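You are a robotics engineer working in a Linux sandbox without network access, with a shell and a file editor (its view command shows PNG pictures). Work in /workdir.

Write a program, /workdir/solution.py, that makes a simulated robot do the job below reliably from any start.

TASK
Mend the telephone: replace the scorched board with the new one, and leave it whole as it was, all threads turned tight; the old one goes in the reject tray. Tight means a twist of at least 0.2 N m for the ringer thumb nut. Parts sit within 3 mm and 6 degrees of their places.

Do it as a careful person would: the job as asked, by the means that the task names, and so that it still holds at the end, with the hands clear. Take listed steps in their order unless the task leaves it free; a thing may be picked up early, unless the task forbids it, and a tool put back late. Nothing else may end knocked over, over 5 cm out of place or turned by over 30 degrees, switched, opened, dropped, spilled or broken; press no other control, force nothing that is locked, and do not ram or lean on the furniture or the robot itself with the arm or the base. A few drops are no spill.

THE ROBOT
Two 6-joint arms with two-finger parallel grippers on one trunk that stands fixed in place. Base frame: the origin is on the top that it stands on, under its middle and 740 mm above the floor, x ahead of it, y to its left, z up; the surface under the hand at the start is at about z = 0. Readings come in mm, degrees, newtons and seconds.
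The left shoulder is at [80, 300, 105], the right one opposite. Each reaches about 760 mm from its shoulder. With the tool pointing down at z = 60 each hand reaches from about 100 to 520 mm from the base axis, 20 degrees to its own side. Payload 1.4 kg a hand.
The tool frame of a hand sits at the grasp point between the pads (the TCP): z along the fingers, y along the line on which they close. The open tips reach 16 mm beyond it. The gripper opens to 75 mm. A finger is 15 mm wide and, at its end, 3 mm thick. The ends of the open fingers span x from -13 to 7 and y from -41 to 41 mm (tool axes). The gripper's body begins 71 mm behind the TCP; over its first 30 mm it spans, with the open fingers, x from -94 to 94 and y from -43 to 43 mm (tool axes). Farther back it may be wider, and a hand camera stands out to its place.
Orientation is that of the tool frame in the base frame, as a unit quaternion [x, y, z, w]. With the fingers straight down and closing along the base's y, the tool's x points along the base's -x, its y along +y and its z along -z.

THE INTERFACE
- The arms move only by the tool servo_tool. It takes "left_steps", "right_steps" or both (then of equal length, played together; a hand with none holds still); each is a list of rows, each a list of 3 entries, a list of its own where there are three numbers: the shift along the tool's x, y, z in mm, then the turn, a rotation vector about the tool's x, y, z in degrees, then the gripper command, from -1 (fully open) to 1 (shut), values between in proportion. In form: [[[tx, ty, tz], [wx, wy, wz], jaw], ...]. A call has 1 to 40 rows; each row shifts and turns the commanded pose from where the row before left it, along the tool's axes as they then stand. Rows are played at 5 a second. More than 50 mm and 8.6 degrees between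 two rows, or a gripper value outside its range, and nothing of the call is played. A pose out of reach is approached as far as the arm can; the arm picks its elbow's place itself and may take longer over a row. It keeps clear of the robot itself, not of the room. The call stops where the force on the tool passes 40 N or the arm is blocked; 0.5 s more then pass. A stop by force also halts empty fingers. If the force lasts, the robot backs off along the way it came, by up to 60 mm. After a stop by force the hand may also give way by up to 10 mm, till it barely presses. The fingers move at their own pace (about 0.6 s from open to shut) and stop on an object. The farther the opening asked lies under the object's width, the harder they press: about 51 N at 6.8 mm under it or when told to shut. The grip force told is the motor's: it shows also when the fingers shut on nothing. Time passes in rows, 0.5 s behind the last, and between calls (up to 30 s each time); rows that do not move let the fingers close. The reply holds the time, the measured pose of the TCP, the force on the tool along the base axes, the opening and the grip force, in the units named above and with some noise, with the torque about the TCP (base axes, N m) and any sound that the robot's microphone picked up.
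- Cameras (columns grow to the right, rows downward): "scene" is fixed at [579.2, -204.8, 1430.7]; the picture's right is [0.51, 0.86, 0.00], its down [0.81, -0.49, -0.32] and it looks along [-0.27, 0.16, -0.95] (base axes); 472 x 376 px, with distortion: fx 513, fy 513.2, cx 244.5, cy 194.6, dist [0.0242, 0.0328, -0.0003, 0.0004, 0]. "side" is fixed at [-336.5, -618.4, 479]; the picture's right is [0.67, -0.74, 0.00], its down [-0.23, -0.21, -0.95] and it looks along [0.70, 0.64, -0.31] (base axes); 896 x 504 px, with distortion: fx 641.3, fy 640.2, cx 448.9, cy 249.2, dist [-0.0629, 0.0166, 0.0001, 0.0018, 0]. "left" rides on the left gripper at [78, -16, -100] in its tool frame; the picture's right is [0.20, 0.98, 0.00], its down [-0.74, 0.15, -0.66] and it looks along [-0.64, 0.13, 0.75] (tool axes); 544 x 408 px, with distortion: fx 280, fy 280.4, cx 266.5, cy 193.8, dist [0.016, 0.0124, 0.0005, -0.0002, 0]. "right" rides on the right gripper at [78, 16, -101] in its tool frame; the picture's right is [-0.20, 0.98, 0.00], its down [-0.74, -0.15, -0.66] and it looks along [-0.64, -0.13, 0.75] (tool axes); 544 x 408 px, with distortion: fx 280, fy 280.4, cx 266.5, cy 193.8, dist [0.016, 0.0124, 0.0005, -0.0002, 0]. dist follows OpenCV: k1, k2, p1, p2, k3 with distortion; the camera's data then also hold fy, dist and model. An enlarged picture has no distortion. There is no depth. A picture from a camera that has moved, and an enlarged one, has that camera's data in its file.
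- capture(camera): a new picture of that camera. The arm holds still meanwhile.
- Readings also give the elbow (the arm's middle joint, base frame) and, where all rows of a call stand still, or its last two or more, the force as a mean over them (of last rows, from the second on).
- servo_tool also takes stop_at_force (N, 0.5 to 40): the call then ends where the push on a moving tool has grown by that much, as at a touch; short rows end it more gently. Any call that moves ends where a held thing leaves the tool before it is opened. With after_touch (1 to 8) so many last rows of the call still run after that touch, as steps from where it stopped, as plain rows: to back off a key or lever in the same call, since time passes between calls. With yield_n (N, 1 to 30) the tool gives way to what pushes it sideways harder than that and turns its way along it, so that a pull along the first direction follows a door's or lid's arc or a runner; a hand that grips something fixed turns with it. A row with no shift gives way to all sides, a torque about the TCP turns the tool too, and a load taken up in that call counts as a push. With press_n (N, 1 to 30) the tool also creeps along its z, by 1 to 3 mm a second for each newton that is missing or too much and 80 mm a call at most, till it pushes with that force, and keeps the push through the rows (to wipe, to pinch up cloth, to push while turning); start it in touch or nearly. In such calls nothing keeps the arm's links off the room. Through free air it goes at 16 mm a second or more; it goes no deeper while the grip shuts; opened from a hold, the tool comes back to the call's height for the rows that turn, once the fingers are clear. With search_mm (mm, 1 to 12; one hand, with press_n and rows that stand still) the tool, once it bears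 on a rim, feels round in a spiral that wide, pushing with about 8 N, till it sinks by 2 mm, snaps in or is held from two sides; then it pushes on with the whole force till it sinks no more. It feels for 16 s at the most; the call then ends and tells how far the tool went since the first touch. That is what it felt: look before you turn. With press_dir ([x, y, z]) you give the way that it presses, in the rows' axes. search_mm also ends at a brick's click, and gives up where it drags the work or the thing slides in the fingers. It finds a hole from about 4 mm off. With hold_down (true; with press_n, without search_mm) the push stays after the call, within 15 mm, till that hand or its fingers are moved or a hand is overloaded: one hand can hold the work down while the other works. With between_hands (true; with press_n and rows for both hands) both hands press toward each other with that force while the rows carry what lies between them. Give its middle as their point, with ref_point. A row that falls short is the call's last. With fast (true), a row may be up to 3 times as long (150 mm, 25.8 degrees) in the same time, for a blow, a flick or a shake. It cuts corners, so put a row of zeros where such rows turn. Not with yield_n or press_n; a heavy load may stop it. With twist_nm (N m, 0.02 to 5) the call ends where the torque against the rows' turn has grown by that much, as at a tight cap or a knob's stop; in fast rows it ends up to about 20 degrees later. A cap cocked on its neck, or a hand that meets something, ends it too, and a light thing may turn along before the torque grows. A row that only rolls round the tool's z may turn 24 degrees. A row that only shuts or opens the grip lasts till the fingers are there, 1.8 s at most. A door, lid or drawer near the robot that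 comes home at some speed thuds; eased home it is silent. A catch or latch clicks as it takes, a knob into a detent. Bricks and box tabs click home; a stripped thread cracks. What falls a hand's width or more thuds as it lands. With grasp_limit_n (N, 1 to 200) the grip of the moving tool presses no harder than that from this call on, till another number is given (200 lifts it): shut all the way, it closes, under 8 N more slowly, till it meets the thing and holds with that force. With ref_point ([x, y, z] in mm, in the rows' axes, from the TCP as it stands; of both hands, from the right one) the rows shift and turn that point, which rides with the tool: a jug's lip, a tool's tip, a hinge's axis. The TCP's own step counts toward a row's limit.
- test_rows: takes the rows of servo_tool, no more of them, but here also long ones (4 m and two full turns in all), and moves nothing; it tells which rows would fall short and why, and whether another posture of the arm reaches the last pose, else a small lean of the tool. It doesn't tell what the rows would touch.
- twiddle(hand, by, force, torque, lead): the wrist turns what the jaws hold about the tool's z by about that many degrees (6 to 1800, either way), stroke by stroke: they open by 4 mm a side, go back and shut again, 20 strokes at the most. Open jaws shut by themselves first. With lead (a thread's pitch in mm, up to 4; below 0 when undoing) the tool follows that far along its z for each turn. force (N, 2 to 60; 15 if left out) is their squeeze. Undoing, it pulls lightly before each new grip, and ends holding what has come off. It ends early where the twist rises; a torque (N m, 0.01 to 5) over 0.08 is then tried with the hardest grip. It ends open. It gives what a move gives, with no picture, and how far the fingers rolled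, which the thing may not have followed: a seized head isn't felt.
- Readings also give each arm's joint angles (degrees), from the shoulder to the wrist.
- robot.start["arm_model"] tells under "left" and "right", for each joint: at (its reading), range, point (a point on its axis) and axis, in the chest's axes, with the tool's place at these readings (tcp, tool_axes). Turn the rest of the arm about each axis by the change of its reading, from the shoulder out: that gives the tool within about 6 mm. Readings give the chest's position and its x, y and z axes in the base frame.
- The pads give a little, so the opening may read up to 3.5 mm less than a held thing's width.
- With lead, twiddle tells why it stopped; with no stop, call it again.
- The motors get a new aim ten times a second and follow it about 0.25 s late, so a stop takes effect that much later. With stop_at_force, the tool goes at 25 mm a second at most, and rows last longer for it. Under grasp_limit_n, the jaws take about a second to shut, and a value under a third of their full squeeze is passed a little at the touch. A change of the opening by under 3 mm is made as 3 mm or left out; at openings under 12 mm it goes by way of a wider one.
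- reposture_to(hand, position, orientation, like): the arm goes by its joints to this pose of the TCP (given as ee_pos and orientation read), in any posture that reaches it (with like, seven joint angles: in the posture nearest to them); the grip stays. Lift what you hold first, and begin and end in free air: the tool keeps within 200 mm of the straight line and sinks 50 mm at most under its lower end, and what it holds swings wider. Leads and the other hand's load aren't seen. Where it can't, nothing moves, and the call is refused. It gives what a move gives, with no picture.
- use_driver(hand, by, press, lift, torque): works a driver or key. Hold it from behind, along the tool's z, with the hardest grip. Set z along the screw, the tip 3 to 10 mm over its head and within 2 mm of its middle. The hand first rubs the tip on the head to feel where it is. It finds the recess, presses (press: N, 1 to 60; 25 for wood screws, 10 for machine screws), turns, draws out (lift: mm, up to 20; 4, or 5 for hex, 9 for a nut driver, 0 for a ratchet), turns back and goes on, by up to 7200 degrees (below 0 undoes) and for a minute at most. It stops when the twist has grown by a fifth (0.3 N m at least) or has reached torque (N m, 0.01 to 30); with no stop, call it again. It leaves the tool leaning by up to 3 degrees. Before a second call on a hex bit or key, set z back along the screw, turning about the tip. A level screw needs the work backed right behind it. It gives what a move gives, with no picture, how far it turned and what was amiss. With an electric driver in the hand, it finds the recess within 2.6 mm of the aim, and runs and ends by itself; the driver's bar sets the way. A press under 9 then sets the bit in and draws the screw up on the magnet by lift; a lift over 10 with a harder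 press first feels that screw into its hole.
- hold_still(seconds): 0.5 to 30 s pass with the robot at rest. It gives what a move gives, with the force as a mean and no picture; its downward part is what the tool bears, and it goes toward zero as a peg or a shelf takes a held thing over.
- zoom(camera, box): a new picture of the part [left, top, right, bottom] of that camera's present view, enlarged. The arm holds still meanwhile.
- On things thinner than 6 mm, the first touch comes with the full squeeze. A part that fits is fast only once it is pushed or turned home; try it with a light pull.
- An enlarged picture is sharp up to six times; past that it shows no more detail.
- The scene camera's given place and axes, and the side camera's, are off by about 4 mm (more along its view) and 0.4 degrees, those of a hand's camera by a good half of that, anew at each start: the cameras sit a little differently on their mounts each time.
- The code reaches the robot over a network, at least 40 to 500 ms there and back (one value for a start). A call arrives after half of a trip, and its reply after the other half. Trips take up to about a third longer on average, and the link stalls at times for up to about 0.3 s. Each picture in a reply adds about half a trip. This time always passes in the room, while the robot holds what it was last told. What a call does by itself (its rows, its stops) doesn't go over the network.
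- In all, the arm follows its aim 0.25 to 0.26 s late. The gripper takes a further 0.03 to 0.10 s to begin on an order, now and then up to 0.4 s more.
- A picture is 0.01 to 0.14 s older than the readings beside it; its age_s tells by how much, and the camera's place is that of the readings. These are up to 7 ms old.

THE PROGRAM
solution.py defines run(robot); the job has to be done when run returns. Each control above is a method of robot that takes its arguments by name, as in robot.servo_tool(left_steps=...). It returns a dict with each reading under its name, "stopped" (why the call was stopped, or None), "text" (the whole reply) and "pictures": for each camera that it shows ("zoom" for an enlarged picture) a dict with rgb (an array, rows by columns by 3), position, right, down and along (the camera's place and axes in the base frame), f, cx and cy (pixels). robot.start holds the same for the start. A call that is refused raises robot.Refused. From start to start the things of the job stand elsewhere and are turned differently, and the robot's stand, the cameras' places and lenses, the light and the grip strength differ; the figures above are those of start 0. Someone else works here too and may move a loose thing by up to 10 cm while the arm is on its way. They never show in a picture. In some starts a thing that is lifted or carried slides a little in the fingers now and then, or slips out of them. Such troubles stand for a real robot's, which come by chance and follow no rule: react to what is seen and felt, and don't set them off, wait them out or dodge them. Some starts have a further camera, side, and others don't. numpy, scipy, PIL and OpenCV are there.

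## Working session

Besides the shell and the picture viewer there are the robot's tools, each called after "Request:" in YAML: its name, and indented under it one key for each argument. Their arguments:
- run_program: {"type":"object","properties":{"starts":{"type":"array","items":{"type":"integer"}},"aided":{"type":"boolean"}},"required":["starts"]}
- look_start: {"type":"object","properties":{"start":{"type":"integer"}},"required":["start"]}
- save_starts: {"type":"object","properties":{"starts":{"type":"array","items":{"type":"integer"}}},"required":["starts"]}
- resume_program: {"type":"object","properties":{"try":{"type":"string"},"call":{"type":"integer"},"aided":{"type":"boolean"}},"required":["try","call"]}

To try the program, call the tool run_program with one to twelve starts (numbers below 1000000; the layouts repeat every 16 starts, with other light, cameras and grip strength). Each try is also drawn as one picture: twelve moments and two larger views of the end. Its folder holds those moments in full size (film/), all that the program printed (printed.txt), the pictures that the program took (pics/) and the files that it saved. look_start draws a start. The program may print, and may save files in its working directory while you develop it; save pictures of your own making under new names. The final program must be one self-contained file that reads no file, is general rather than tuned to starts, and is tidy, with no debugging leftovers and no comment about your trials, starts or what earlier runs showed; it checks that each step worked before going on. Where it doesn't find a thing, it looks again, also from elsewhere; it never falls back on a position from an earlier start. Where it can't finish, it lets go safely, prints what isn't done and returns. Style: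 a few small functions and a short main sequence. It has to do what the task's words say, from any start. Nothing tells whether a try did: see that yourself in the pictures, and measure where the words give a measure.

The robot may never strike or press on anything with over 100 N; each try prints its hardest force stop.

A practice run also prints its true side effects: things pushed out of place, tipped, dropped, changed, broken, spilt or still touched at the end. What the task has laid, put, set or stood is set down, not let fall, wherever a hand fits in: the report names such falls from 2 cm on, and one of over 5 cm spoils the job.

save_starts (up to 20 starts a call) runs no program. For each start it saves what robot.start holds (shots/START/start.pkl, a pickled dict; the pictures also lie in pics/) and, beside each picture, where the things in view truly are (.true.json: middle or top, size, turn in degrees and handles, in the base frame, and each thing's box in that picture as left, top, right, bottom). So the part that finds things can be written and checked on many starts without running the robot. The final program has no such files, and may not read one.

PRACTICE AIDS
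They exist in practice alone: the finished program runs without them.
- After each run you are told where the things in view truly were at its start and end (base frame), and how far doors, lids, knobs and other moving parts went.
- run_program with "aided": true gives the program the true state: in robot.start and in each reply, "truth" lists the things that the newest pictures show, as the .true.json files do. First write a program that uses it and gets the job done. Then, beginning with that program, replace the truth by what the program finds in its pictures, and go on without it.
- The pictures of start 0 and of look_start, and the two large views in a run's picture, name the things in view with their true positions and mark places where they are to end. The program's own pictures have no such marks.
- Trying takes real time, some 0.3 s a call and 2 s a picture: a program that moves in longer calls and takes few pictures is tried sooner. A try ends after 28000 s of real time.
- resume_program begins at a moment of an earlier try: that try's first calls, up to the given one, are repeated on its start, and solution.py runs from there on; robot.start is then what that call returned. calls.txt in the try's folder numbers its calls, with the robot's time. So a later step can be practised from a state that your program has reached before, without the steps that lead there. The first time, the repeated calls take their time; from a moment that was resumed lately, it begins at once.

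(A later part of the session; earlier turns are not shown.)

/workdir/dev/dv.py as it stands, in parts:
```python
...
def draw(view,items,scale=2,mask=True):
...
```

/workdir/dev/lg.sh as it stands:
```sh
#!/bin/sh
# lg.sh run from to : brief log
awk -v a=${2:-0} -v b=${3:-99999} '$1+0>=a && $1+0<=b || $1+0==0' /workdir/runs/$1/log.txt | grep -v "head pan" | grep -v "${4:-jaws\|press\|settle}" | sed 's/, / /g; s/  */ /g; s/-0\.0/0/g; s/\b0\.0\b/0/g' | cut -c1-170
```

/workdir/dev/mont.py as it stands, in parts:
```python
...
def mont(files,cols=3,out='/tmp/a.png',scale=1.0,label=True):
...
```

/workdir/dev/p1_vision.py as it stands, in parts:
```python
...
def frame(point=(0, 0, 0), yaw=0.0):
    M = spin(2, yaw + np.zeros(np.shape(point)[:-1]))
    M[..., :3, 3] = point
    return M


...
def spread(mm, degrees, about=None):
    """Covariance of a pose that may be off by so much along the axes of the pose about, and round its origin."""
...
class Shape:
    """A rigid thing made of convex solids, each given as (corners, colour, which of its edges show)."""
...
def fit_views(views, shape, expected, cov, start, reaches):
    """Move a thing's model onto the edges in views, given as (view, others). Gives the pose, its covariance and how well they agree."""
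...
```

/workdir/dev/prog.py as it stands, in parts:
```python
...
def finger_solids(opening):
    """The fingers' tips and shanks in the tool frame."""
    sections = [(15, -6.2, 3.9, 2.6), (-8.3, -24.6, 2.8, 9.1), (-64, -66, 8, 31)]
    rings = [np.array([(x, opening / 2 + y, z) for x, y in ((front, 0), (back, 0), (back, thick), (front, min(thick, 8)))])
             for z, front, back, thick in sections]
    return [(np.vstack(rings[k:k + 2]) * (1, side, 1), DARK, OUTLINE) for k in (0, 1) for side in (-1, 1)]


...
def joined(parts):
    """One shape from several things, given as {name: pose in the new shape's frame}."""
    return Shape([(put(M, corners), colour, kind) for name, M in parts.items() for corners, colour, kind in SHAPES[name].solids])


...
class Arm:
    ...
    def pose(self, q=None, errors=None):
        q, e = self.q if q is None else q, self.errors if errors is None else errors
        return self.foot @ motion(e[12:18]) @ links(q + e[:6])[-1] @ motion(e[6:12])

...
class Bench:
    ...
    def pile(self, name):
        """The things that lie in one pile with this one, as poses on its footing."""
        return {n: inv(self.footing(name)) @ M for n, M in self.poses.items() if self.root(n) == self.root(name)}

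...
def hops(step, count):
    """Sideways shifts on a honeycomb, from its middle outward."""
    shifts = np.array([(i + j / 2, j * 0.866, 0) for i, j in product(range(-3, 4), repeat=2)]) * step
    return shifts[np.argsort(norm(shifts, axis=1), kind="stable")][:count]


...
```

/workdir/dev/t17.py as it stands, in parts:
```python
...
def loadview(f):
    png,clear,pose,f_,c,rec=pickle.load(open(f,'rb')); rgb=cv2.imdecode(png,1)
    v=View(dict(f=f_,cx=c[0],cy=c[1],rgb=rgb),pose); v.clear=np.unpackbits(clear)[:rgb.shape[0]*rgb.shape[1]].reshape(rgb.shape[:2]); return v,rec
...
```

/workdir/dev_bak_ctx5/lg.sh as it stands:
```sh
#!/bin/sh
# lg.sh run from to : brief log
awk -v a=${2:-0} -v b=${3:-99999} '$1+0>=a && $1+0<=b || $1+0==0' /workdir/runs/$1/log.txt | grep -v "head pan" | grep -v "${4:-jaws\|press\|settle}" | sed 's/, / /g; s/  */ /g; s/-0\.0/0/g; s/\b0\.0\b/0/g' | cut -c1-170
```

View /tmp/a.png

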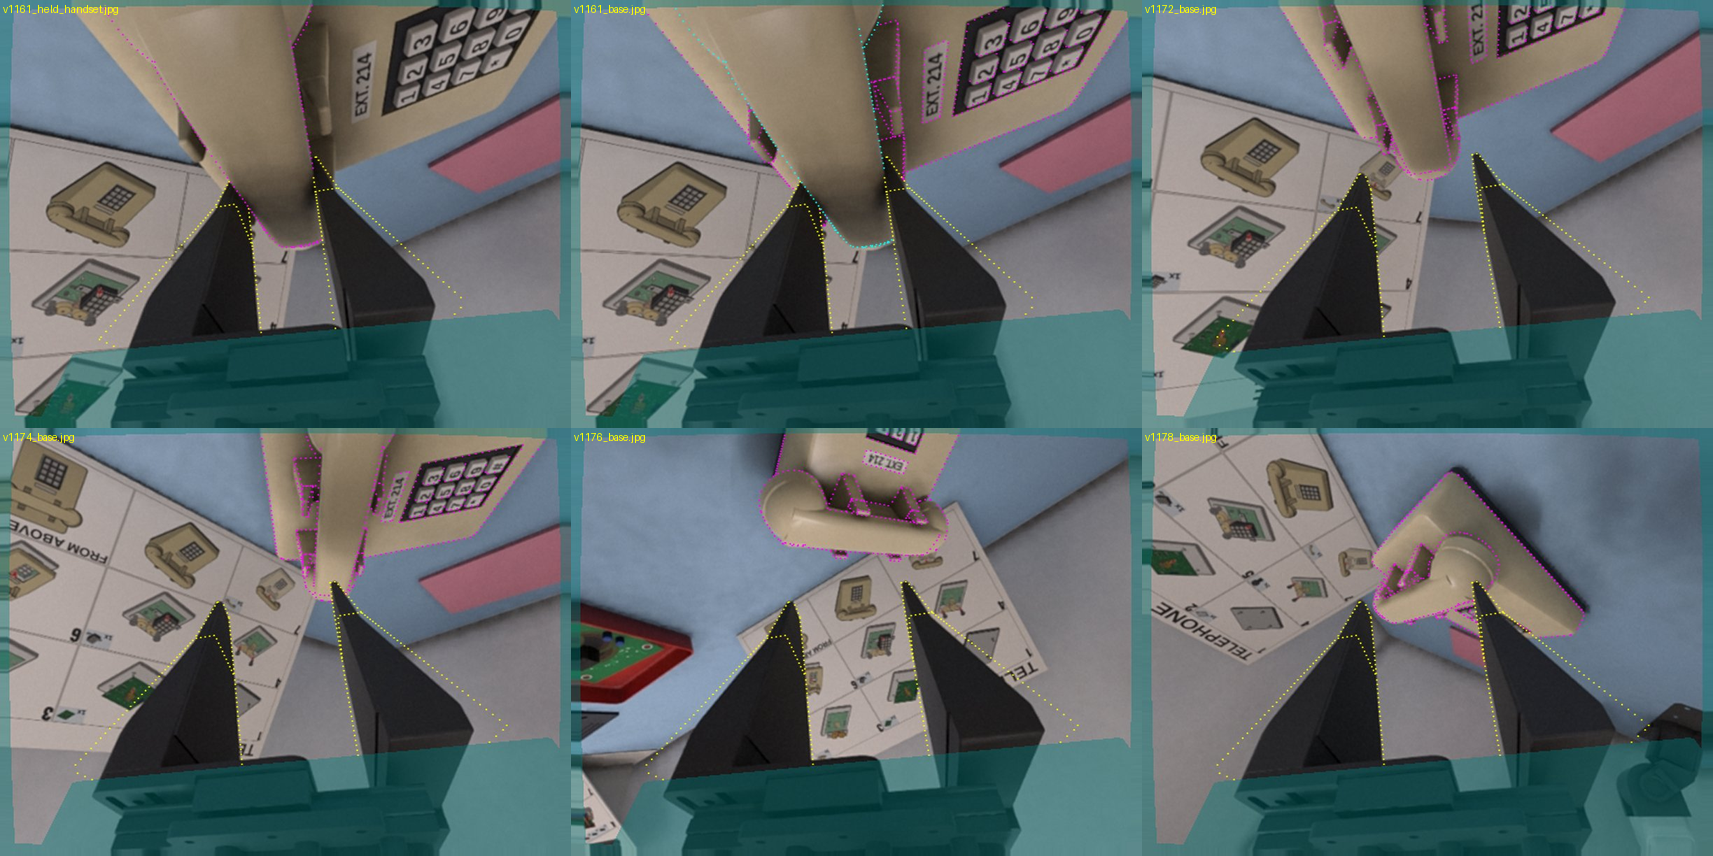

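```bash
cd /workdir; ls runs/045_start61/pics | tail -8; ls runs/045_start61/pics | wc -l; tail -3 runs/045_start61/calls.txt | cut -c1-200; cat dev/dv.py; cat dev/t17.py | head -30
```

```text
987_right.json
987_right.png
993_left.json
993_left.png
995_left.json
995_left.png
997_left.json
997_left.png
634
1324 2317.9 s servo_tool
1325 2320.2 s servo_tool
1326 2323.4 s servo_tool
"""dev helpers for prog"""
import sys,pickle,json,time,glob; sys.path.insert(0,'/workdir/dev')
import prog; from prog import *
from mont import mont
np.set_printoptions(precision=2, suppress=True, linewidth=170)
def draw(view,items,scale=2,mask=True):
    im=view.rgb.copy()
    if mask: im[view.clear==0]=im[view.clear==0]*0.6+np.array([0,50,50])
    im=cv2.resize(im,None,fx=scale,fy=scale,interpolation=cv2.INTER_CUBIC)
    for k,(shape,M) in enumerate(items):
        P,D=outline(view,shape,M,[(s,N) for s,N in items if N is not M])
        if len(P):
          for u,v in (view.pixels(put(M,P))+.5)*scale-.5: cv2.circle(im,(int(round(u*16)),int(round(v*16))),9,[(255,0,255),(255,255,0),(0,255,255)][k%3],-1,cv2.LINE_AA,4)
    return im
NAMES={'telephone base':'base','telephone housing':'housing','telephone handset':'handset','telephone keypad':'keypad','bell ringer':'ringer','scorched board':'scorched board','new board':'new board','antistatic pad':'pad','reject tray':'tray','leaflet':'leaflet','ringer thumb nut':'nut'}
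def truths(tr):
    out={}
    for t in tr:
        if 'centre' in t and t['name'] in NAMES:
            out.setdefault(NAMES[t['name']],[]).append((frame([*t['centre'][:2],t['foot_top_z'][0]],t['yaw']),t['tilt']))
    return out
def start(i):
    s=pickle.load(open(f'/workdir/shots/{i}/start.pkl','rb')); T={}
    for f in glob.glob(f'/workdir/shots/{i}/pics/*.true.json'):
        tr=json.load(open(f)); tr=tr['things'] if isinstance(tr,dict) else tr
        for k,v in truths(tr).items(): T.setdefault(k,[]).extend(m for m,_ in v)
    if 'base' not in T: T['base']=[level(T['housing'][0],0)]
    return s,{k:min(v,key=lambda m:norm(m[:2,3]-T['base'][0][:2,3])) for k,v in T.items()}
from dv import *
def loadview(f):
    png,clear,pose,f_,c,rec=pickle.load(open(f,'rb')); rgb=cv2.imdecode(png,1)
    v=View(dict(f=f_,cx=c[0],cy=c[1],rgb=rgb),pose); v.clear=np.unpackbits(clear)[:rgb.shape[0]*rgb.shape[1]].reshape(rgb.shape[:2]); return v,rec
if __name__=='__main__':
  b,k,n=pickle.load(open('../runs/026_start0/state8.pkl','rb')); v,rec=loadview('../runs/026_start0/dbg/v0427_lost_base.pkl'); a=b.arms[0]
  def count(name,M,hand,root='base'):
    H=M@hand; v.pose=H@a.mount; pile=b.pile(root)
    return len(outline(v,joined(pile),b.poses[root],[(SHAPES[name],M),(Shape(finger_solids(28)),H)])[0])
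  del b.poses['new board']
  for name in ('new board','ringer','left nut','keypad','housing','handset'):
    for pt,hd,w,_ in GRIPS[name][:4]:
      hand=hand_at(pt,hd,6); S=b.seat(name)
      print(name,hd,[count(name,raised(S,h),hand) for h in (0,16,58)],[[count(name,frame((r*np.cos(t),r*np.sin(t),58))@S,hand) for t in np.arange(8)*np.pi/4] for r in (70,140,200)])
    b.poses[name]=b.seat(name); b.seated.add(name)
```

```bash
cd /workdir/dev; cat > t63.py <<'E'
from t17 import *
import re
def inspections(d):
    L=open(d+'/log.txt').read().split('\n'); out=[]
    for i,l in enumerate(L):
        if 'inspect handset' in l:
            ns=[]
            for m in L[i+1:]:
                if 'misfit' in m or 'PRINT' in m: out.append((ns,m.split('misfit')[-1][:20])); break
                if 'look base' in m: ns.append(int(m.split()[0]))
    return out
for d in sys.argv[1:]:
  d='../runs/045_start'+d
  for ns,mis in inspections(d):
    views=[];txt=[]
    for n in ns:
        v,rec=loadview(f'{d}/dbg/v{n:04d}_base.pkl'); pile=rec['pile']; rest={k:M for k,M in pile.items() if k!='handset'}
        fing=(Shape(finger_solids(rec['opening'])),rec['hand']); B=rec['found']
        base=fit(v,joined(rest),B,spread((2,2,.3),(.1,.1,1)),[fing,(SHAPES['handset'],B@pile['handset'])],reaches=(4,3))[0]
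        v.pose=inv(base)@v.pose; views.append((v,[(joined(rest),np.eye(4)),(fing[0],inv(base)@fing[1])]))
        M=pile['handset']; play=spread((4,4,1.5),(1,1,3))
        m=max((fit_views(views[-1:],SHAPES['handset'],M,play,s,(5,3,3)) for s in M@frame(hops(3,7))),key=lambda m:m[2])
        e=v.pose[:3,3]-M[:3,3]; txt.append(f"az{np.degrees(np.arctan2(e[1],e[0])):.0f}: {m[0][0,3]:.1f},{m[0][1,3]-52:.1f} s{m[1][0,0]**.5:.1f} q{m[2]:.2f}")
    m=max((fit_views(views,SHAPES['handset'],M,play,s,(5,3,3)) for s in M@frame(hops(3,7))),key=lambda m:m[2])
    print(d[-2:],ns[-1],mis,np.round(m[0][:3,3]-SEATS['handset'],1),' | '.join(txt))
E
python3 t63.py 61 49 54 62 60 65 66
```

```text
61 1127  [5.9, 0.1, 1.1] [ 5.7 -1.3  0.7] az-10: 2.9,-1.2 s2.5 q0.43 | az-10: 2.9,-1.4 s2.5 q0.42 | az22: 5.1,-1.9 s1.1 q0.37 | az-13: 2.5,-0.4 s2.0 q0.36
61 1178  [4.9, 0.5, 0.9] [ 4.4 -1.9  0.4] az-9: 3.8,-1.9 s2.2 q0.48 | az8: 5.5,-1.9 s1.7 q0.49 | az-37: 3.6,-1.2 s1.1 q0.41 | az14: 1.6,-2.6 s2.0 q0.44
61 1230  [2.5, 0.7, 2.0] [ 2.4 -0.7  0.6] az-9: 3.0,-0.7 s2.2 q0.48 | az0: 5.2,-0.7 s1.5 q0.51 | az26: 1.4,-1.6 s1.1 q0.41 | az-18: 0.7,-0.6 s1.9 q0.39
61 1269  [4.3, 0.2, 1.1] [4.3 0.  0.7] az-9: 3.1,-0.2 s2.4 q0.47 | az-3: 5.3,-0.5 s1.5 q0.50 | az-23: 3.1,-0.0 s0.9 q0.38 | az-90: 5.2,0.2 s0.7 q0.36
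61 1322  [0.9, 0.4, 2.0] [ 0.8 -0.4  0.7] az-8: 1.3,-0.2 s2.4 q0.47 | az-1: 2.4,-0.2 s1.7 q0.48 | az41: 0.6,-1.0 s0.5 q0.36 | az-15: -1.9,0.3 s2.3 q0.40
49 1099  [2.1, 0.3, 0.8] [-0.4 -2.   0.3] az-20: -2.3,-2.3 s1.8 q0.50 | az-36: -3.0,-2.0 s1.5 q0.49 | az-112: 0.0,-1.6 s0.6 q0.37 | az-140: -0.2,-2.0 s0.9 q0.42
49 1156  [1.4, 0.1, 0.6] [-1.3  0.2  0.3] az-21: -1.7,0.1 s1.8 q0.49 | az-44: -2.9,-0.0 s1.7 q0.37 | az-102: 0.7,0.7 s1.0 q0.33 | az-133: -1.5,0.1 s1.1 q0.44
54 995  [4.0, 0.4, 1.9] [-3.9 -1.   0.8] az-175: -1.7,-0.5 s2.6 q0.48 | az-170: -1.5,-0.4 s2.9 q0.45 | az128: -3.5,-2.1 s1.0 q0.36 | az160: -1.0,-1.7 s1.9 q0.43
54 1053  [0.7, 0.4, 0.9] [0.2 0.5 0.2] az-173: 0.4,0.8 s2.6 q0.48 | az-177: -1.6,0.6 s1.4 q0.57 | az179: 0.7,0.6 s1.5 q0.44 | az157: -1.0,0.5 s2.3 q0.40
62 1195  [5.5, 0.3, 0.2] [ 4.1 -3.6  0.1] az-10: 2.9,-3.6 s2.1 q0.50 | az-27: 2.5,-3.6 s2.4 q0.38 | az-48: 3.3,-2.6 s0.6 q0.40 | az-140: 4.6,-3.7 s0.7 q0.48
62 1234  [1.1, 0.4, 0.5] [ 0.6 -0.8  0.1] az-8: 0.4,-0.9 s2.1 q0.51 | az-1: 2.0,-1.1 s1.5 q0.47 | az0: 0.1,-1.0 s1.2 q0.44 | az-44: -0.7,0.2 s1.4 q0.40
60 879  [2.1, 0.2, 1.4] [-0.   2.1  0.5] az174: -0.1,1.9 s1.0 q0.52 | az-159: 0.6,2.0 s1.4 q0.43 | az-84: 0.4,2.5 s0.7 q0.33 | az-31: -0.5,1.8 s1.2 q0.42
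60 926  [1.0, 0.0, 1.0] [ 0.8 -0.4  0.6] az175: 1.4,-0.6 s1.1 q0.50 | az164: 1.4,-0.8 s1.0 q0.46 | az-112: 0.8,0.7 s0.6 q0.35 | az-58: 0.1,0.2 s0.5 q0.35
65 933  [5.8, 0.2, 1.6] [5.8 0.8 0.7] az-18: 3.0,0.4 s1.9 q0.50 | az-26: 5.5,0.5 s0.7 q0.48 | az-104: 5.1,0.8 s0.6 q0.36 | az-145: 4.3,0.1 s1.2 q0.26
65 981  [1.4, 0.1, 0.5] [ 1.  -0.9  0.4] az176: 1.5,-0.9 s1.3 q0.53 | az-179: 0.8,-1.1 s1.3 q0.52 | az-97: 0.3,-0.4 s0.6 q0.32 | az-50: 1.9,-0.6 s0.9 q0.45
66 980  [1.7, 0.3, 0.5] [ 1.7 -0.3  0.4] az-172: 2.1,-0.5 s2.1 q0.50 | az-167: 1.0,-0.6 s1.2 q0.45 | az-133: 2.4,0.7 s0.9 q0.41 | az145: 1.2,-0.4 s1.0 q0.38
66 1029  [2.1, 0.4, 1.0] [-0.5  2.   0.8] az-173: 0.6,2.0 s2.0 q0.53 | az168: 0.1,1.8 s1.3 q0.50 | az-126: -0.1,2.8 s0.5 q0.45 | az-178: -0.5,1.9 s0.4 q0.47
66 1063  [0.3, 0.2, 0.5] [-0.2  0.1  0.2] az-172: 0.5,0.0 s2.0 q0.53 | az-158: 0.8,-0.0 s2.4 q0.40 | az-129: 0.5,1.4 s0.6 q0.40 | az-161: -0.7,0.1 s0.8 q0.45
```

```bash
cd /workdir; for s in 65 61; do n=$(grep "STEP 14" runs/045_start$s/log.txt | awk '{print $1}'); sh dev/lg.sh 045_start$s $n $((n+95)) 'settle\|jaws\|sights\|withdraw\|carry\|survey\|train' | cut -c1-140 | head -48; done
```

```text
 869 1789 ==== STEP 14 put_back handset real 2215 cpu 184
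 869 1789 reach_for handset right tilt0
 871 1795 look handset [0.37] [2.7 2.7] moved [2.6 2.6 -0.1 0 0 0] arm [-0.1 0.1 -0.1] T[-2.8 9.7 -0.1 -0.1] 0
 873 1798 look handset [0.42] [3.3 3.3] moved [0.1 -0.2 0 0 0 0.2] arm [0 0 0.1] T[-2.7 9.5 0 0.2] 0
 875 1801 look handset [0.4] [3.1 3.3] moved [-0.3 0.2 0.1 0 0 0] arm [0.1 0 0.1] T[-3.0 9.7 0.1 0.2] 0
 879 1806 look handset [0.46] [3.1 3.2] moved [-3.8 -0.1 0 0 0 0.5] arm [0.3 0.1 0] T[-6.9 8.6 0 0.7] 0
 879 1806 lift
 883 1812 held handset [0.37 0.35] slid [0 0.2 -0.2 -0.1 0.1 -0.1] o 33.6 T[-6.3 8.6 0.9 0.5] 0
 883 1812 lower_onto_base
 883 1812 approach
 885 1821 held handset [0.32 143] slid [0.4 0.1 -1.2 0.2 -1.9 -0.2] o 33.6 T[-5.5 -0.5 3.5 1.2] 7
 885 1821 look base [0.54] [6.9 7.0] moved [0 0.3 -0.2 0.1 -0.1 -0.3] arm [0 0 -0.1] T[-1.5 -2.1 -0.2 1.1] 0
 887 1827 line_up
 888 1827 held handset [0.32 0.31] slid [0 0.1 0.1 0 -0.2 -0.1] o 33.6 T[-6.4 -2.3 2.6 0.1] 2
 888 1827 look base [0.52] [] moved [0.8 -1.2 -0.2 0 0 -0.2] arm [0 0.1 -0.2] T[-0.6 -3.2 -0.2 1.0] 0
 894 1832 held handset [0.3 0.31] slid [0 0 -0.3 0 0.1 -0.1] o 33.6 T[-6.5 -2.9 2.6 0.7] 2
 894 1832 look base [0.52] [] moved [-0.2 0 0 0 0.1 0] arm [0 0 0] T[-0.9 -3.3 0 0.9] 0
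 905 1846 touch_down -0.5
 906 1846 held handset [0.36 0.36] slid [0 0 0.1 0 0 -0.1] o 33.6 T[-7.5 -2.7 1.5 0.7] 2
 906 1846 misfit [0.7 0.2 0.3]
 906 1846 line_up 0.5
 907 1846 held handset [0.36 0.37] slid [0 -0.1 0 0 0 0.1] o 33.6 T[-7.5 -2.8 1.5 0.8] 2
 907 1846 look base [0.51] [] moved [-0.1 0.3 -0.3 0 0 0.1] arm [0 0 -0.2] T[-1.0 -3.0 -0.3 1.0] 0
 915 1854 held handset [0.35 0.34] slid [0 0 0 0 0 0] o 33.6 T[-6.8 -3.2 2.5 1.2] 2
 915 1854 look base [0.52] [] moved [0.2 0 -0.1 0 0 0] arm [0 0 0] T[-0.7 -3.0 -0.1 1.0] 0
 922 1859 held handset [0.35 0.34] slid [0 0 0 0 0 0] o 33.6 T[-7.9 -3.4 1.9 1.1] 2
 922 1859 look base [0.52] [] moved [-0.6 -0.1 -0.1 0 0.1 0] arm [0.1 0 -0.1] T[-1.3 -3.1 -0.1 1.0] 0
 926 1866 inspect handset
 927 1866 look base [0.45] [7.3 7.4] moved [-0.3 -0.1 0.2 -0.1 0 0] arm [0 0 0] T[-1.6 -3.2 0.2 0.9] 0
 929 1870 look base [0.44] [5.8 6.0] moved [0.8 0 -0.2 0 -0.1 0] arm [-0.1 0.1 0] T[-0.8 -3.2 -0.2 0.9] 0
 931 1875 look base [0.28] [1.8 1.8] moved [-0.6 0.1 0.1 0.1 0 -0.1] arm [0.2 0 0.1] T[-1.4 -3.1 0.1 0.8] 0
 933 1880 look base [0.51] [5.9 5.9] moved [0.9 -1.0 0.4 0 -0.1 0.1] arm [0 0 0.2] T[-0.5 -4.1 0.4 0.9] 0
 933 1880 misfit [5.8 0.2 1.6]
 933 1880 misfit [5.8 0.2 1.6]
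 933 1880 hold_in_place handset
 933 1880 reach_for handset right tilt6
 935 1886 look base [0.52] [4.7 4.8] moved [-1.0 0.6 0 0.1 0 -0.1] arm [0 0 0.1] T[-1.5 -3.5 0 0.8] 0
 937 1888 look base [0.52] [4.9 4.9] moved [0.3 -0.1 0 0.1 0 0.1] arm [0 0 0] T[-1.2 -3.6 0 0.9] 0
 939 1891 look base [0.52] [4.9 5.0] moved [-0.1 -0.1 0.2 -0.1 0 0] arm [0 0.1 0] T[-1.3 -3.7 0.2 0.9] 0
 942 1897 look base [0.53] [] moved [-0.7 0 -0.3 0 0 0.1] arm [0 0 -0.1] T[-2.0 -3.7 -0.3 1.0] 0
 945 1900 line_up 0.5
 946 1900 held handset [0.37 0.38] slid [-0.1 -0.1 -0.2 0 0.3 0] o 33.6 T[-2.6 -2.3 0.9 0.8] 0
 946 1900 look base [0.53] [] moved [-0.6 0.4 -0.1 0.1 0 0] arm [0 -0.1 0] T[-2.6 -3.3 -0.1 0.9] 0
 950 1903 held handset [0.39 0.4] slid [0 0 0 0 0.1 0] o 33.6 T[-1.5 -3.6 1.1 0] 1
 950 1903 look base [0.53] [] moved [0.7 -0.4 0.1 0.1 0.1 -0.1] arm [0.1 0 0] T[-1.9 -3.7 0.1 0.8] 0
 957 1909 held handset [0.38 0.4] slid [0 0 0 0.1 0 0] o 33.6 T[-1.2 -2.7 1.3 0.7] 1
 957 1909 look base [0.54] [] moved [0.2 0.1 0 0.1 0.1 0] arm [0.1 -0.1 0.1] T[-1.8 -3.6 0 0.8] 0
 964 1915 held handset [0.37 0.38] slid [0 0 0.1 0 0.1 0] o 33.6 T[-0.5 -3.2 1.5 0.6] 1
1050 1968 ==== STEP 14 put_back handset real 2414 cpu 221
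1050 1968 reach_for handset right tilt24
1052 1975 look handset [0.36] [0 1.8] moved [1.4 4.8 0.2 0 0.1 0.3] arm [0.1 0.2 0.2] T[1.8 -12.8 0.2 1.8] 0
1054 1979 look handset [0.45] [2.0 2.1] moved [-0.5 -0.5 0.1 0 0 -0.1] arm [0 -0.2 0.1] T[1.3 -13.3 0.1 1.7] 0
1056 1982 look handset [0.41] [1.9 1.9] moved [0.1 -0.2 0.2 0 0 0.1] arm [0.1 -0.2 0.2] T[1.4 -13.5 0.2 1.8] 0
1060 1987 look handset [0.48] [2.3 2.4] moved [-2.8 0.6 0.3 0 0 0] arm [0.3 0 0.2] T[-2.1 -13.8 0.3 1.8] 0
1060 1987 lift
1064 1992 held handset [0.47 0.47] slid [0 -0.1 0.3 -0.3 0.1 0.1] o 33.8 T[-2.9 -13.1 1.5 2.0] 0
1064 1992 lower_onto_base
1064 1992 approach
1066 2004 held handset [0.38 0.43] slid [0.2 0.1 -0.8 0.2 -1.1 -0.3] o 33.8 T[-2.4 -3.1 3.8 1.8] 3
1066 2004 look base [0.5] [4.7 4.8] moved [-0.1 0.3 0 0 0 -0.3] arm [0 0 -0.1] T[2.2 -3.6 0 1.5] 0
1068 2009 line_up
1069 2009 held handset [0.41 0.41] slid [0.1 0 0.2 0.2 -0.6 -0.2] o 33.8 T[-3.6 -2.1 1.2 1.4] 1
1069 2009 look base [0.49] [] moved [0 1.1 -0.1 0 0 -0.3] arm [0 0.1 0] T[2.1 -2.5 -0.1 1.2] 0
1073 2012 held handset [0.45 0.44] slid [0 0.1 -0.2 0.1 0.1 -0.1] o 33.8 T[-3.7 -3.9 0.9 1.3] 1
1073 2012 look base [0.47] [] moved [0.4 -1.1 0 0 0 0.1] arm [-0.1 -0.1 0] T[2.5 -3.5 0 1.3] 0
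1078 2015 held handset [0.41 0.41] slid [0 0 0.2 0.2 -0.1 0] o 33.8 T[-3.7 -2.7 1.0 1.4] 1
1078 2015 look base [0.49] [] moved [-0.1 0.9 -0.2 0 0 -0.1] arm [-0.1 0.1 -0.1] T[2.4 -2.7 -0.2 1.2] 0
1083 2019 held handset [0.44 0.44] slid [0 0 -0.2 0 0.1 -0.1] o 33.8 T[-4.1 -3.6 2.0 1.1] 1
1083 2019 look base [0.47] [] moved [0 -0.9 0 0 0 0] arm [0 -0.2 0] T[2.5 -3.6 0 1.3] 0
1091 2029 touch_down -0.4
1092 2029 held handset [0.42 0.42] slid [0 0.1 -0.1 0 0 0] o 33.8 T[-3.9 -3.8 1.6 1.4] 1
1092 2029 misfit [1.0 0.1 0.1]
1092 2029 line_up 0.5
1093 2029 held handset [0.41 0.41] slid [0 0 0 0 0 -0.1] o 33.8 T[-3.9 -3.8 1.6 1.4] 2
1093 2029 look base [0.46] [] moved [0.2 0.2 -0.1 0.1 0 -0.1] arm [-0.1 -0.1 0] T[2.7 -3.4 -0.1 1.2] 0
1101 2036 held handset [0.4 0.4] slid [0 0 0 0 0 0] o 33.8 T[-4.5 -2.0 0.8 1.1] 1
1101 2036 look base [0.45] [] moved [-0.5 0.5 0.2 -0.1 0.1 -0.1] arm [0.1 0.2 0.1] T[2.2 -2.9 0.2 1.2] 0
1108 2042 held handset [0.4 0.4] slid [0 0 0.1 0.1 0 0] o 33.8 T[-4.2 -2.5 2.3 1.0] 2
1108 2042 look base [0.45] [] moved [0.4 0 0.2 -0.1 0 0.1] arm [0 0.1 0.1] T[2.6 -2.9 0.2 1.2] 0
1110 2043 held handset [0.4 0.39] slid [0 0 0 0 0.1 0] o 33.8 T[-3.6 -4.0 1.3 1.2] 1
1110 2043 look base [0.46] [] moved [0.2 -0.6 0 0.1 0 0.1] arm [-0.1 -0.2 0] T[2.8 -3.5 0 1.3] 0
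1120 2055 inspect handset
1121 2055 look base [0.44] [5.2 5.3] moved [-0.6 2.0 -0.2 0 0 0] arm [-0.1 0.1 -0.1] T[2.2 -1.5 -0.2 1.3] 0
1123 2058 look base [0.45] [5.6 5.8] moved [-0.3 -0.4 0 0.1 0 0.1] arm [0 -0.1 0] T[1.9 -1.9 0 1.4] 0
1125 2062 look base [0.43] [5.2 5.3] moved [-0.2 0.5 0.1 0.2 0 0.2] arm [-0.1 0.2 0] T[1.6 -1.5 0.1 1.6] 0
1127 2068 look base [0.45] [5.6 5.7] moved [1.0 -0.1 -0.4 0 -0.1 -0.1] arm [0 0.5 0.1] T[2.7 -1.5 -0.4 1.5] 0
1127 2068 misfit [5.9 0.1 1.1]
1127 2068 misfit [5.9 0.1 1.1]
1127 2068 hold_in_place handset
1127 2068 reach_for handset right tilt24
1129 2077 look base [0.46] [5.6 5.7] moved [-0.3 -1.3 -0.1 0 0 0.2] arm [0 -0.4 -0.2] T[2.4 -2.8 -0.1 1.7] 0
1131 2079 look base [0.46] [5.2 5.2] moved [0 0.3 -0.1 0 0 0] arm [0 -0.1 -0.1] T[2.3 -2.5 -0.1 1.7] 0
1133 2082 look base [0.46] [5.8 6.0] moved [0 0.9 0 -0.1 0 -0.2] arm [0 0.2 0] T[2.3 -1.6 0 1.5] 0
1136 2086 look base [0.46] [] moved [0.5 -0.6 0 0 0 -0.2] arm [0 0 0] T[2.8 -2.2 0 1.3] 0
1143 2093 line_up 0.5
1144 2093 held handset [0.34 0.36] slid [-0.2 -0.3 -0.7 0 1.1 1.0] o 33.6 T[-0.1 -1.7 0.3 2.1] 0
```

```bash
cd /workdir/dev; cat > t64.py <<'E'
from t17 import *
from PIL import Image
ims=[]
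for f in ('045_start65/dbg/v0875_handset','045_start65/dbg/v0879_handset','045_start61/dbg/v1056_handset','045_start61/dbg/v1060_handset'):
    v,rec=loadview('../runs/'+f+'.pkl'); fing=(Shape(finger_solids(rec['opening'])),rec['hand'])
    im=draw(v,[(SHAPES['handset'],rec['poses']['handset'] if f[-9] in '90' else rec['found']),fing],3,False); ims.append(im[:900,300:1200])
mont(ims,2,out='/tmp/a.png')
E
python3 t64.py
```

```text
(no output)
```

View /tmp/a.png

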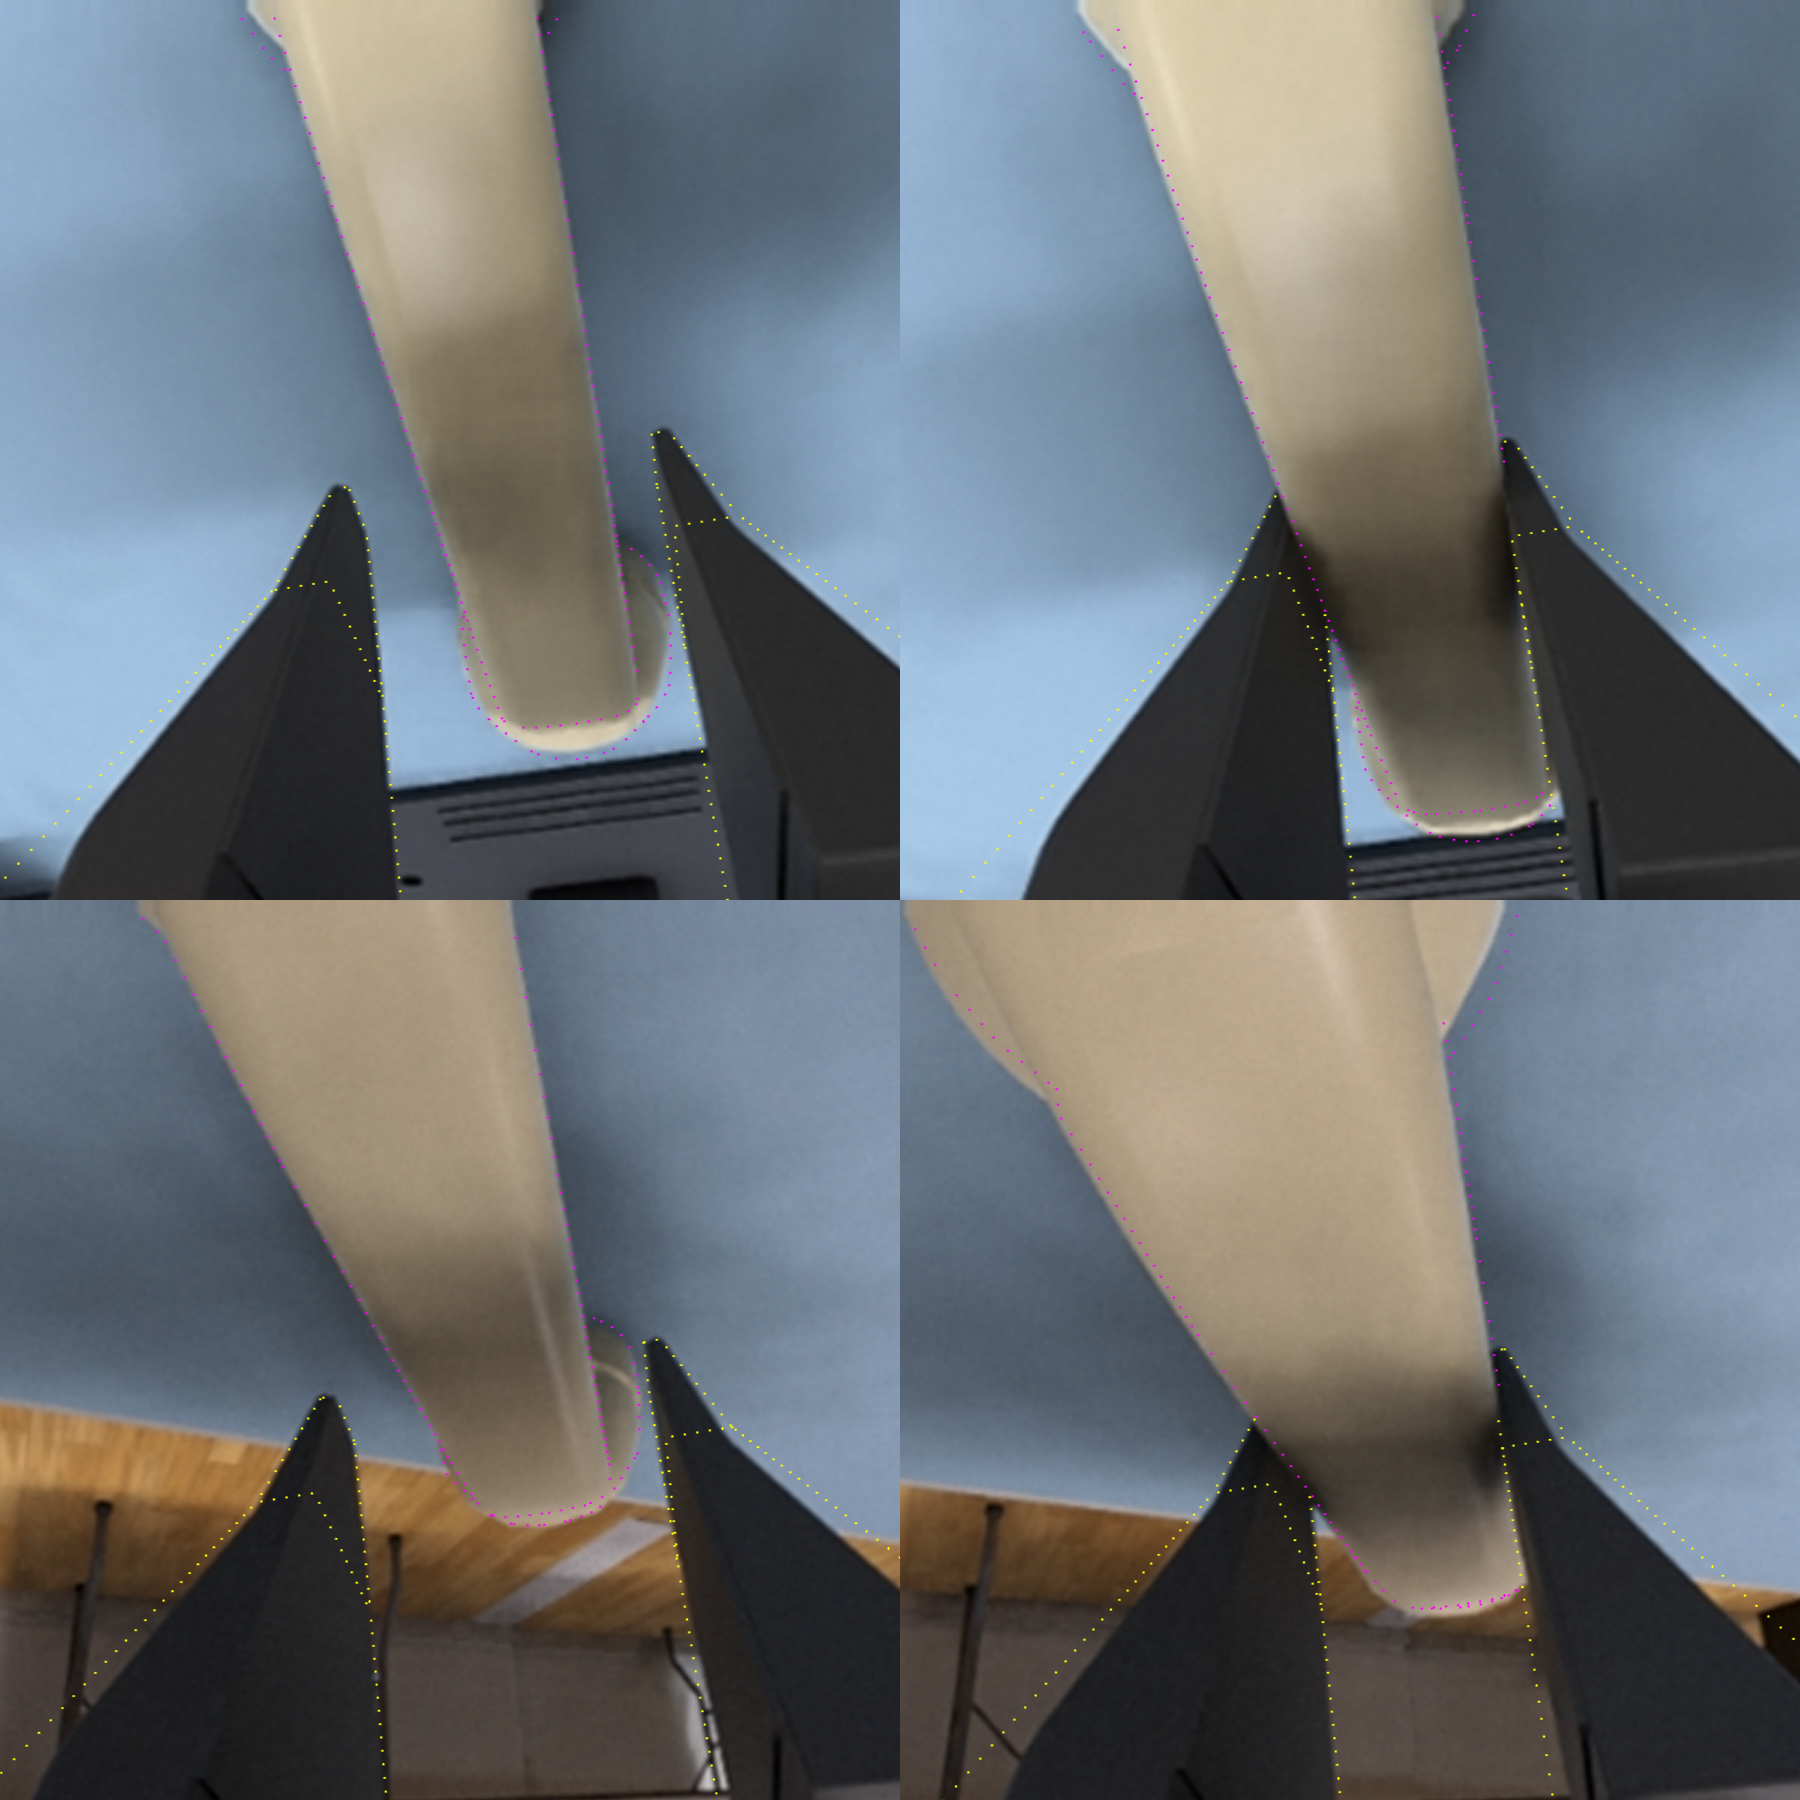

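```bash
cd /workdir; F='settle\|jaws\|sights\|withdraw\|carry\|survey\|train'; sh dev/lg.sh 045_start49 940 1040 $F | cut -c1-150 | head -50; echo;  sh dev/lg.sh 045_start54 900 930 $F | cut -c1-150 | head -20
```

```text
 941 1785 inspect keypad
 942 1785 look base [0.54] [12.3 12.4] moved [-0.5 0 0.3 -0.1 -0.2 0] arm [0 0.1 0.1] T[1.7 -7.3 0.3 -0.2] 0
 942 1785 misfit [1.0 0.3 2.4]
 942 1785 ==== STEP 13 snap_on housing real 2221 cpu 199
 942 1785 reach_for housing right tilt6
 944 1794 look housing [0.44] [4.7 4.7] moved [-0.6 0.1 -0.2 -0.3 0 -0.3] arm [-0.4 0.1 -1.0] T[-12.7 -3.1 -0.2 -0.3] 0
 946 1796 look housing [0.44] [5.0 5.0] moved [-0.5 0.3 -0.1 -0.3 0.1 0] arm [-0.2 0 -0.1] T[-13.2 -2.7 -0.1 -0.3] 0
 948 1799 look housing [0.47] [5.4 5.4] moved [-0.5 0 0 -0.4 0.2 0.1] arm [-0.1 -0.1 0] T[-13.7 -2.7 0 -0.2] 0
 953 1804 look housing [0.46] [4.9 4.9] moved [-0.1 -0.5 -0.1 -0.3 0.2 0.2] arm [-0.1 -0.1 0] T[-13.8 -3.2 -0.1 0] 0
 953 1804 lift
 956 1809 held housing [0.45 0.45] slid [0.1 0.1 -0.2 0.1 0.1 0.1] o 21.6 T[-14.0 -2.1 0.7 -0.1] 1
 956 1809 lower_onto_base
 956 1809 approach
 959 1820 held housing [0.46 0.46] slid [-0.1 0 -0.1 0 0.1 0] o 21.6 T[0.3 0.4 11.9 0.6] 6
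 959 1820 LOST base [0.16 13] [0 0]
 959 1820 PRINT housing: the base is not to be seen
 959 1820 back_off
 960 1822 back_off
 961 1823 find_again base
 968 1840 identify base 3 colour 1.73 edges 0.36 [248.2 -205.7 32.8 -58.6 0.6] ('T' [-14.8 -14.7 16.8] -58.0 0)
 968 1840 lower_onto_base
 968 1840 approach
 971 1865 held housing [0.45 0.45] slid [0 0 0 -0.1 -0.1 -0.1] o 21.6 T[5.1 3.8 15.7 0.3] 8
 971 1865 look base [0.46] [1.6 4.6] moved [-1.3 15.1 0 0 -0.1 0.7] arm [0.2 0.3 0] T[3.6 -5.5 0 0.1] 0
 973 1872 line_up
 974 1872 held housing [0.45 0.45] slid [0 0 0 -0.1 0.1 0] o 21.6 T[2.6 -5.3 0.5 0.2] 0
 974 1872 look base [0.56] [] moved [-0.4 -0.1 -0.1 0.1 -0.1 -0.4] arm [0 0.1 0] T[3.3 -5.6 -0.1 -0.3] 0
 982 1879 held housing [0.46 0.47] slid [0 0 0 0 -0.1 0] o 21.6 T[1.5 -5.4 -1.3 0.4] 0
 982 1879 look base [0.56] [] moved [-0.7 0 0 0.1 -0.1 0] arm [0.1 0.1 0] T[2.6 -5.6 0 -0.3] 0
 984 1880 held housing [0.46 0.46] slid [0 0 0 0 0 0] o 21.6 T[2.4 -6.4 -0.6 -0.3] 0
 984 1880 look base [0.58] [] moved [0.3 -0.2 -0.1 0.1 -0.1 0] arm [0 0 0] T[2.9 -5.8 -0.1 -0.3] 0
 990 1888 touch_down 0.8
 991 1888 held housing [0.49 0.49] slid [0 0 0 0 0 0] o 21.6 T[1.8 -5.8 -0.7 -0.1] 0
 991 1888 misfit [1.0 0.2 1.3]
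 992 1890 press 8 [-0.3 -0.1 -0.5] F [ 2.3 1.9 13.7]
 993 1891 press 14 [0.1 -0.2 -0.2] F [ 0.3 2. 19.6]
 994 1892 ! ['heard: snap']
 994 1892 press 20 [-1.2 -0.2 -2.5] F [ 0.9 1. 24.9]
 995 1893 press 23 [-0.1 -0.2 -1.8] F [-0.3 1.6 27.6]
 996 1894 press 11.5 [1.8 0.8 3.5] F [-0.9 0.8 15.7]
1000 1901 ==== STEP 14 put_back handset real 2366 cpu 221
1000 1901 reach_for handset right tilt24
1002 1909 LOST handset [0.22 13] [0 0]
1002 1909 PRINT handset: the handset is not to be seen
1002 1909 back_off
1003 1911 back_off
1004 1912 find_again handset
1010 1921 identify handset 3 colour 0.34 edges 0.24 [514.1 -501.3 21.8 163.1 2.5] ('T' [-2.9 -10.3 -2.2] 163.0 0)
1016 1935 identify handset 6 colour 0.44 edges 0.29 [512.9 -498.9 26.1 162.6 1.0] ('T' [-4.1 -7.9 2.1] 163.0 0)
1016 1935 plan_places handset

 901 1932 ==== STEP 14 put_back handset real 2301 cpu 201
 901 1932 reach_for handset left tilt30
 904 1940 look handset [0.44] [2.8 3.2] moved [-2.7 -0.8 0 0 0 0] arm [-0.1 0.1 0.2] T[-7.5 0.8 0 -0.6] 0
 906 1944 LOST handset [0.23 13] [0 0.8]
 906 1944 PRINT handset: the handset is not to be seen
 906 1944 back_off
 908 1949 back_off
 909 1950 find_again handset
 915 1961 identify handset 3 colour 0.97 edges 0.45 [414.2 293.9 25.2 70.6 0.6] ('T' [-0.8 -4.1 1.2] 71.0 0)
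 915 1961 reach_for handset left tilt30
 917 1971 look handset [0.47] [] moved [1.0 -0.3 -1.1 -0.9 0.1 0.1] arm [0.2 -0.1 -0.1] T[-3.1 -1.1 0.3 -0.3] 0
 919 1974 look handset [0.46] [] moved [-0.1 0.3 0 0.4 0 0.2] arm [0.1 -0.3 -0.1] T[-3.1 -0.7 0.3 -0.1] 0
 921 1977 look handset [0.5] [] moved [0.1 0 0.1 0 -0.1 -0.1] arm [0.1 -0.1 0] T[-3.0 -0.7 0.4 -0.2] 0
 924 1981 look handset [0.45] [] moved [1.5 1.6 -0.3 4.3 0 -0.6] arm [0.3 -0.4 -0.2] T[-1.5 0.9 0.1 -0.8] 0
 924 1981 lift
 928 1987 held handset [0.41 0.41] slid [0.2 -0.1 -1.0 -0.1 -1.0 0.2] o 33.7 T[-1.7 0.7 -0.5 -0.7] 0
 928 1987 lower_onto_base
 928 1987 approach
 930 1997 held handset [0.31 143] slid [-0.2 0 0 0.4 1.4 -0.7] o 33.7 T[7.6 -6.1 2.1 -1.1] 2
 930 1997 look base [0.5] [0 2.7] moved [-0.6 -4.8 0.1 -0.1 -0.1 -0.5] arm [-0.1 0.6 0.3] T[2.2 -7.1 0.1 -0.3] 0
```

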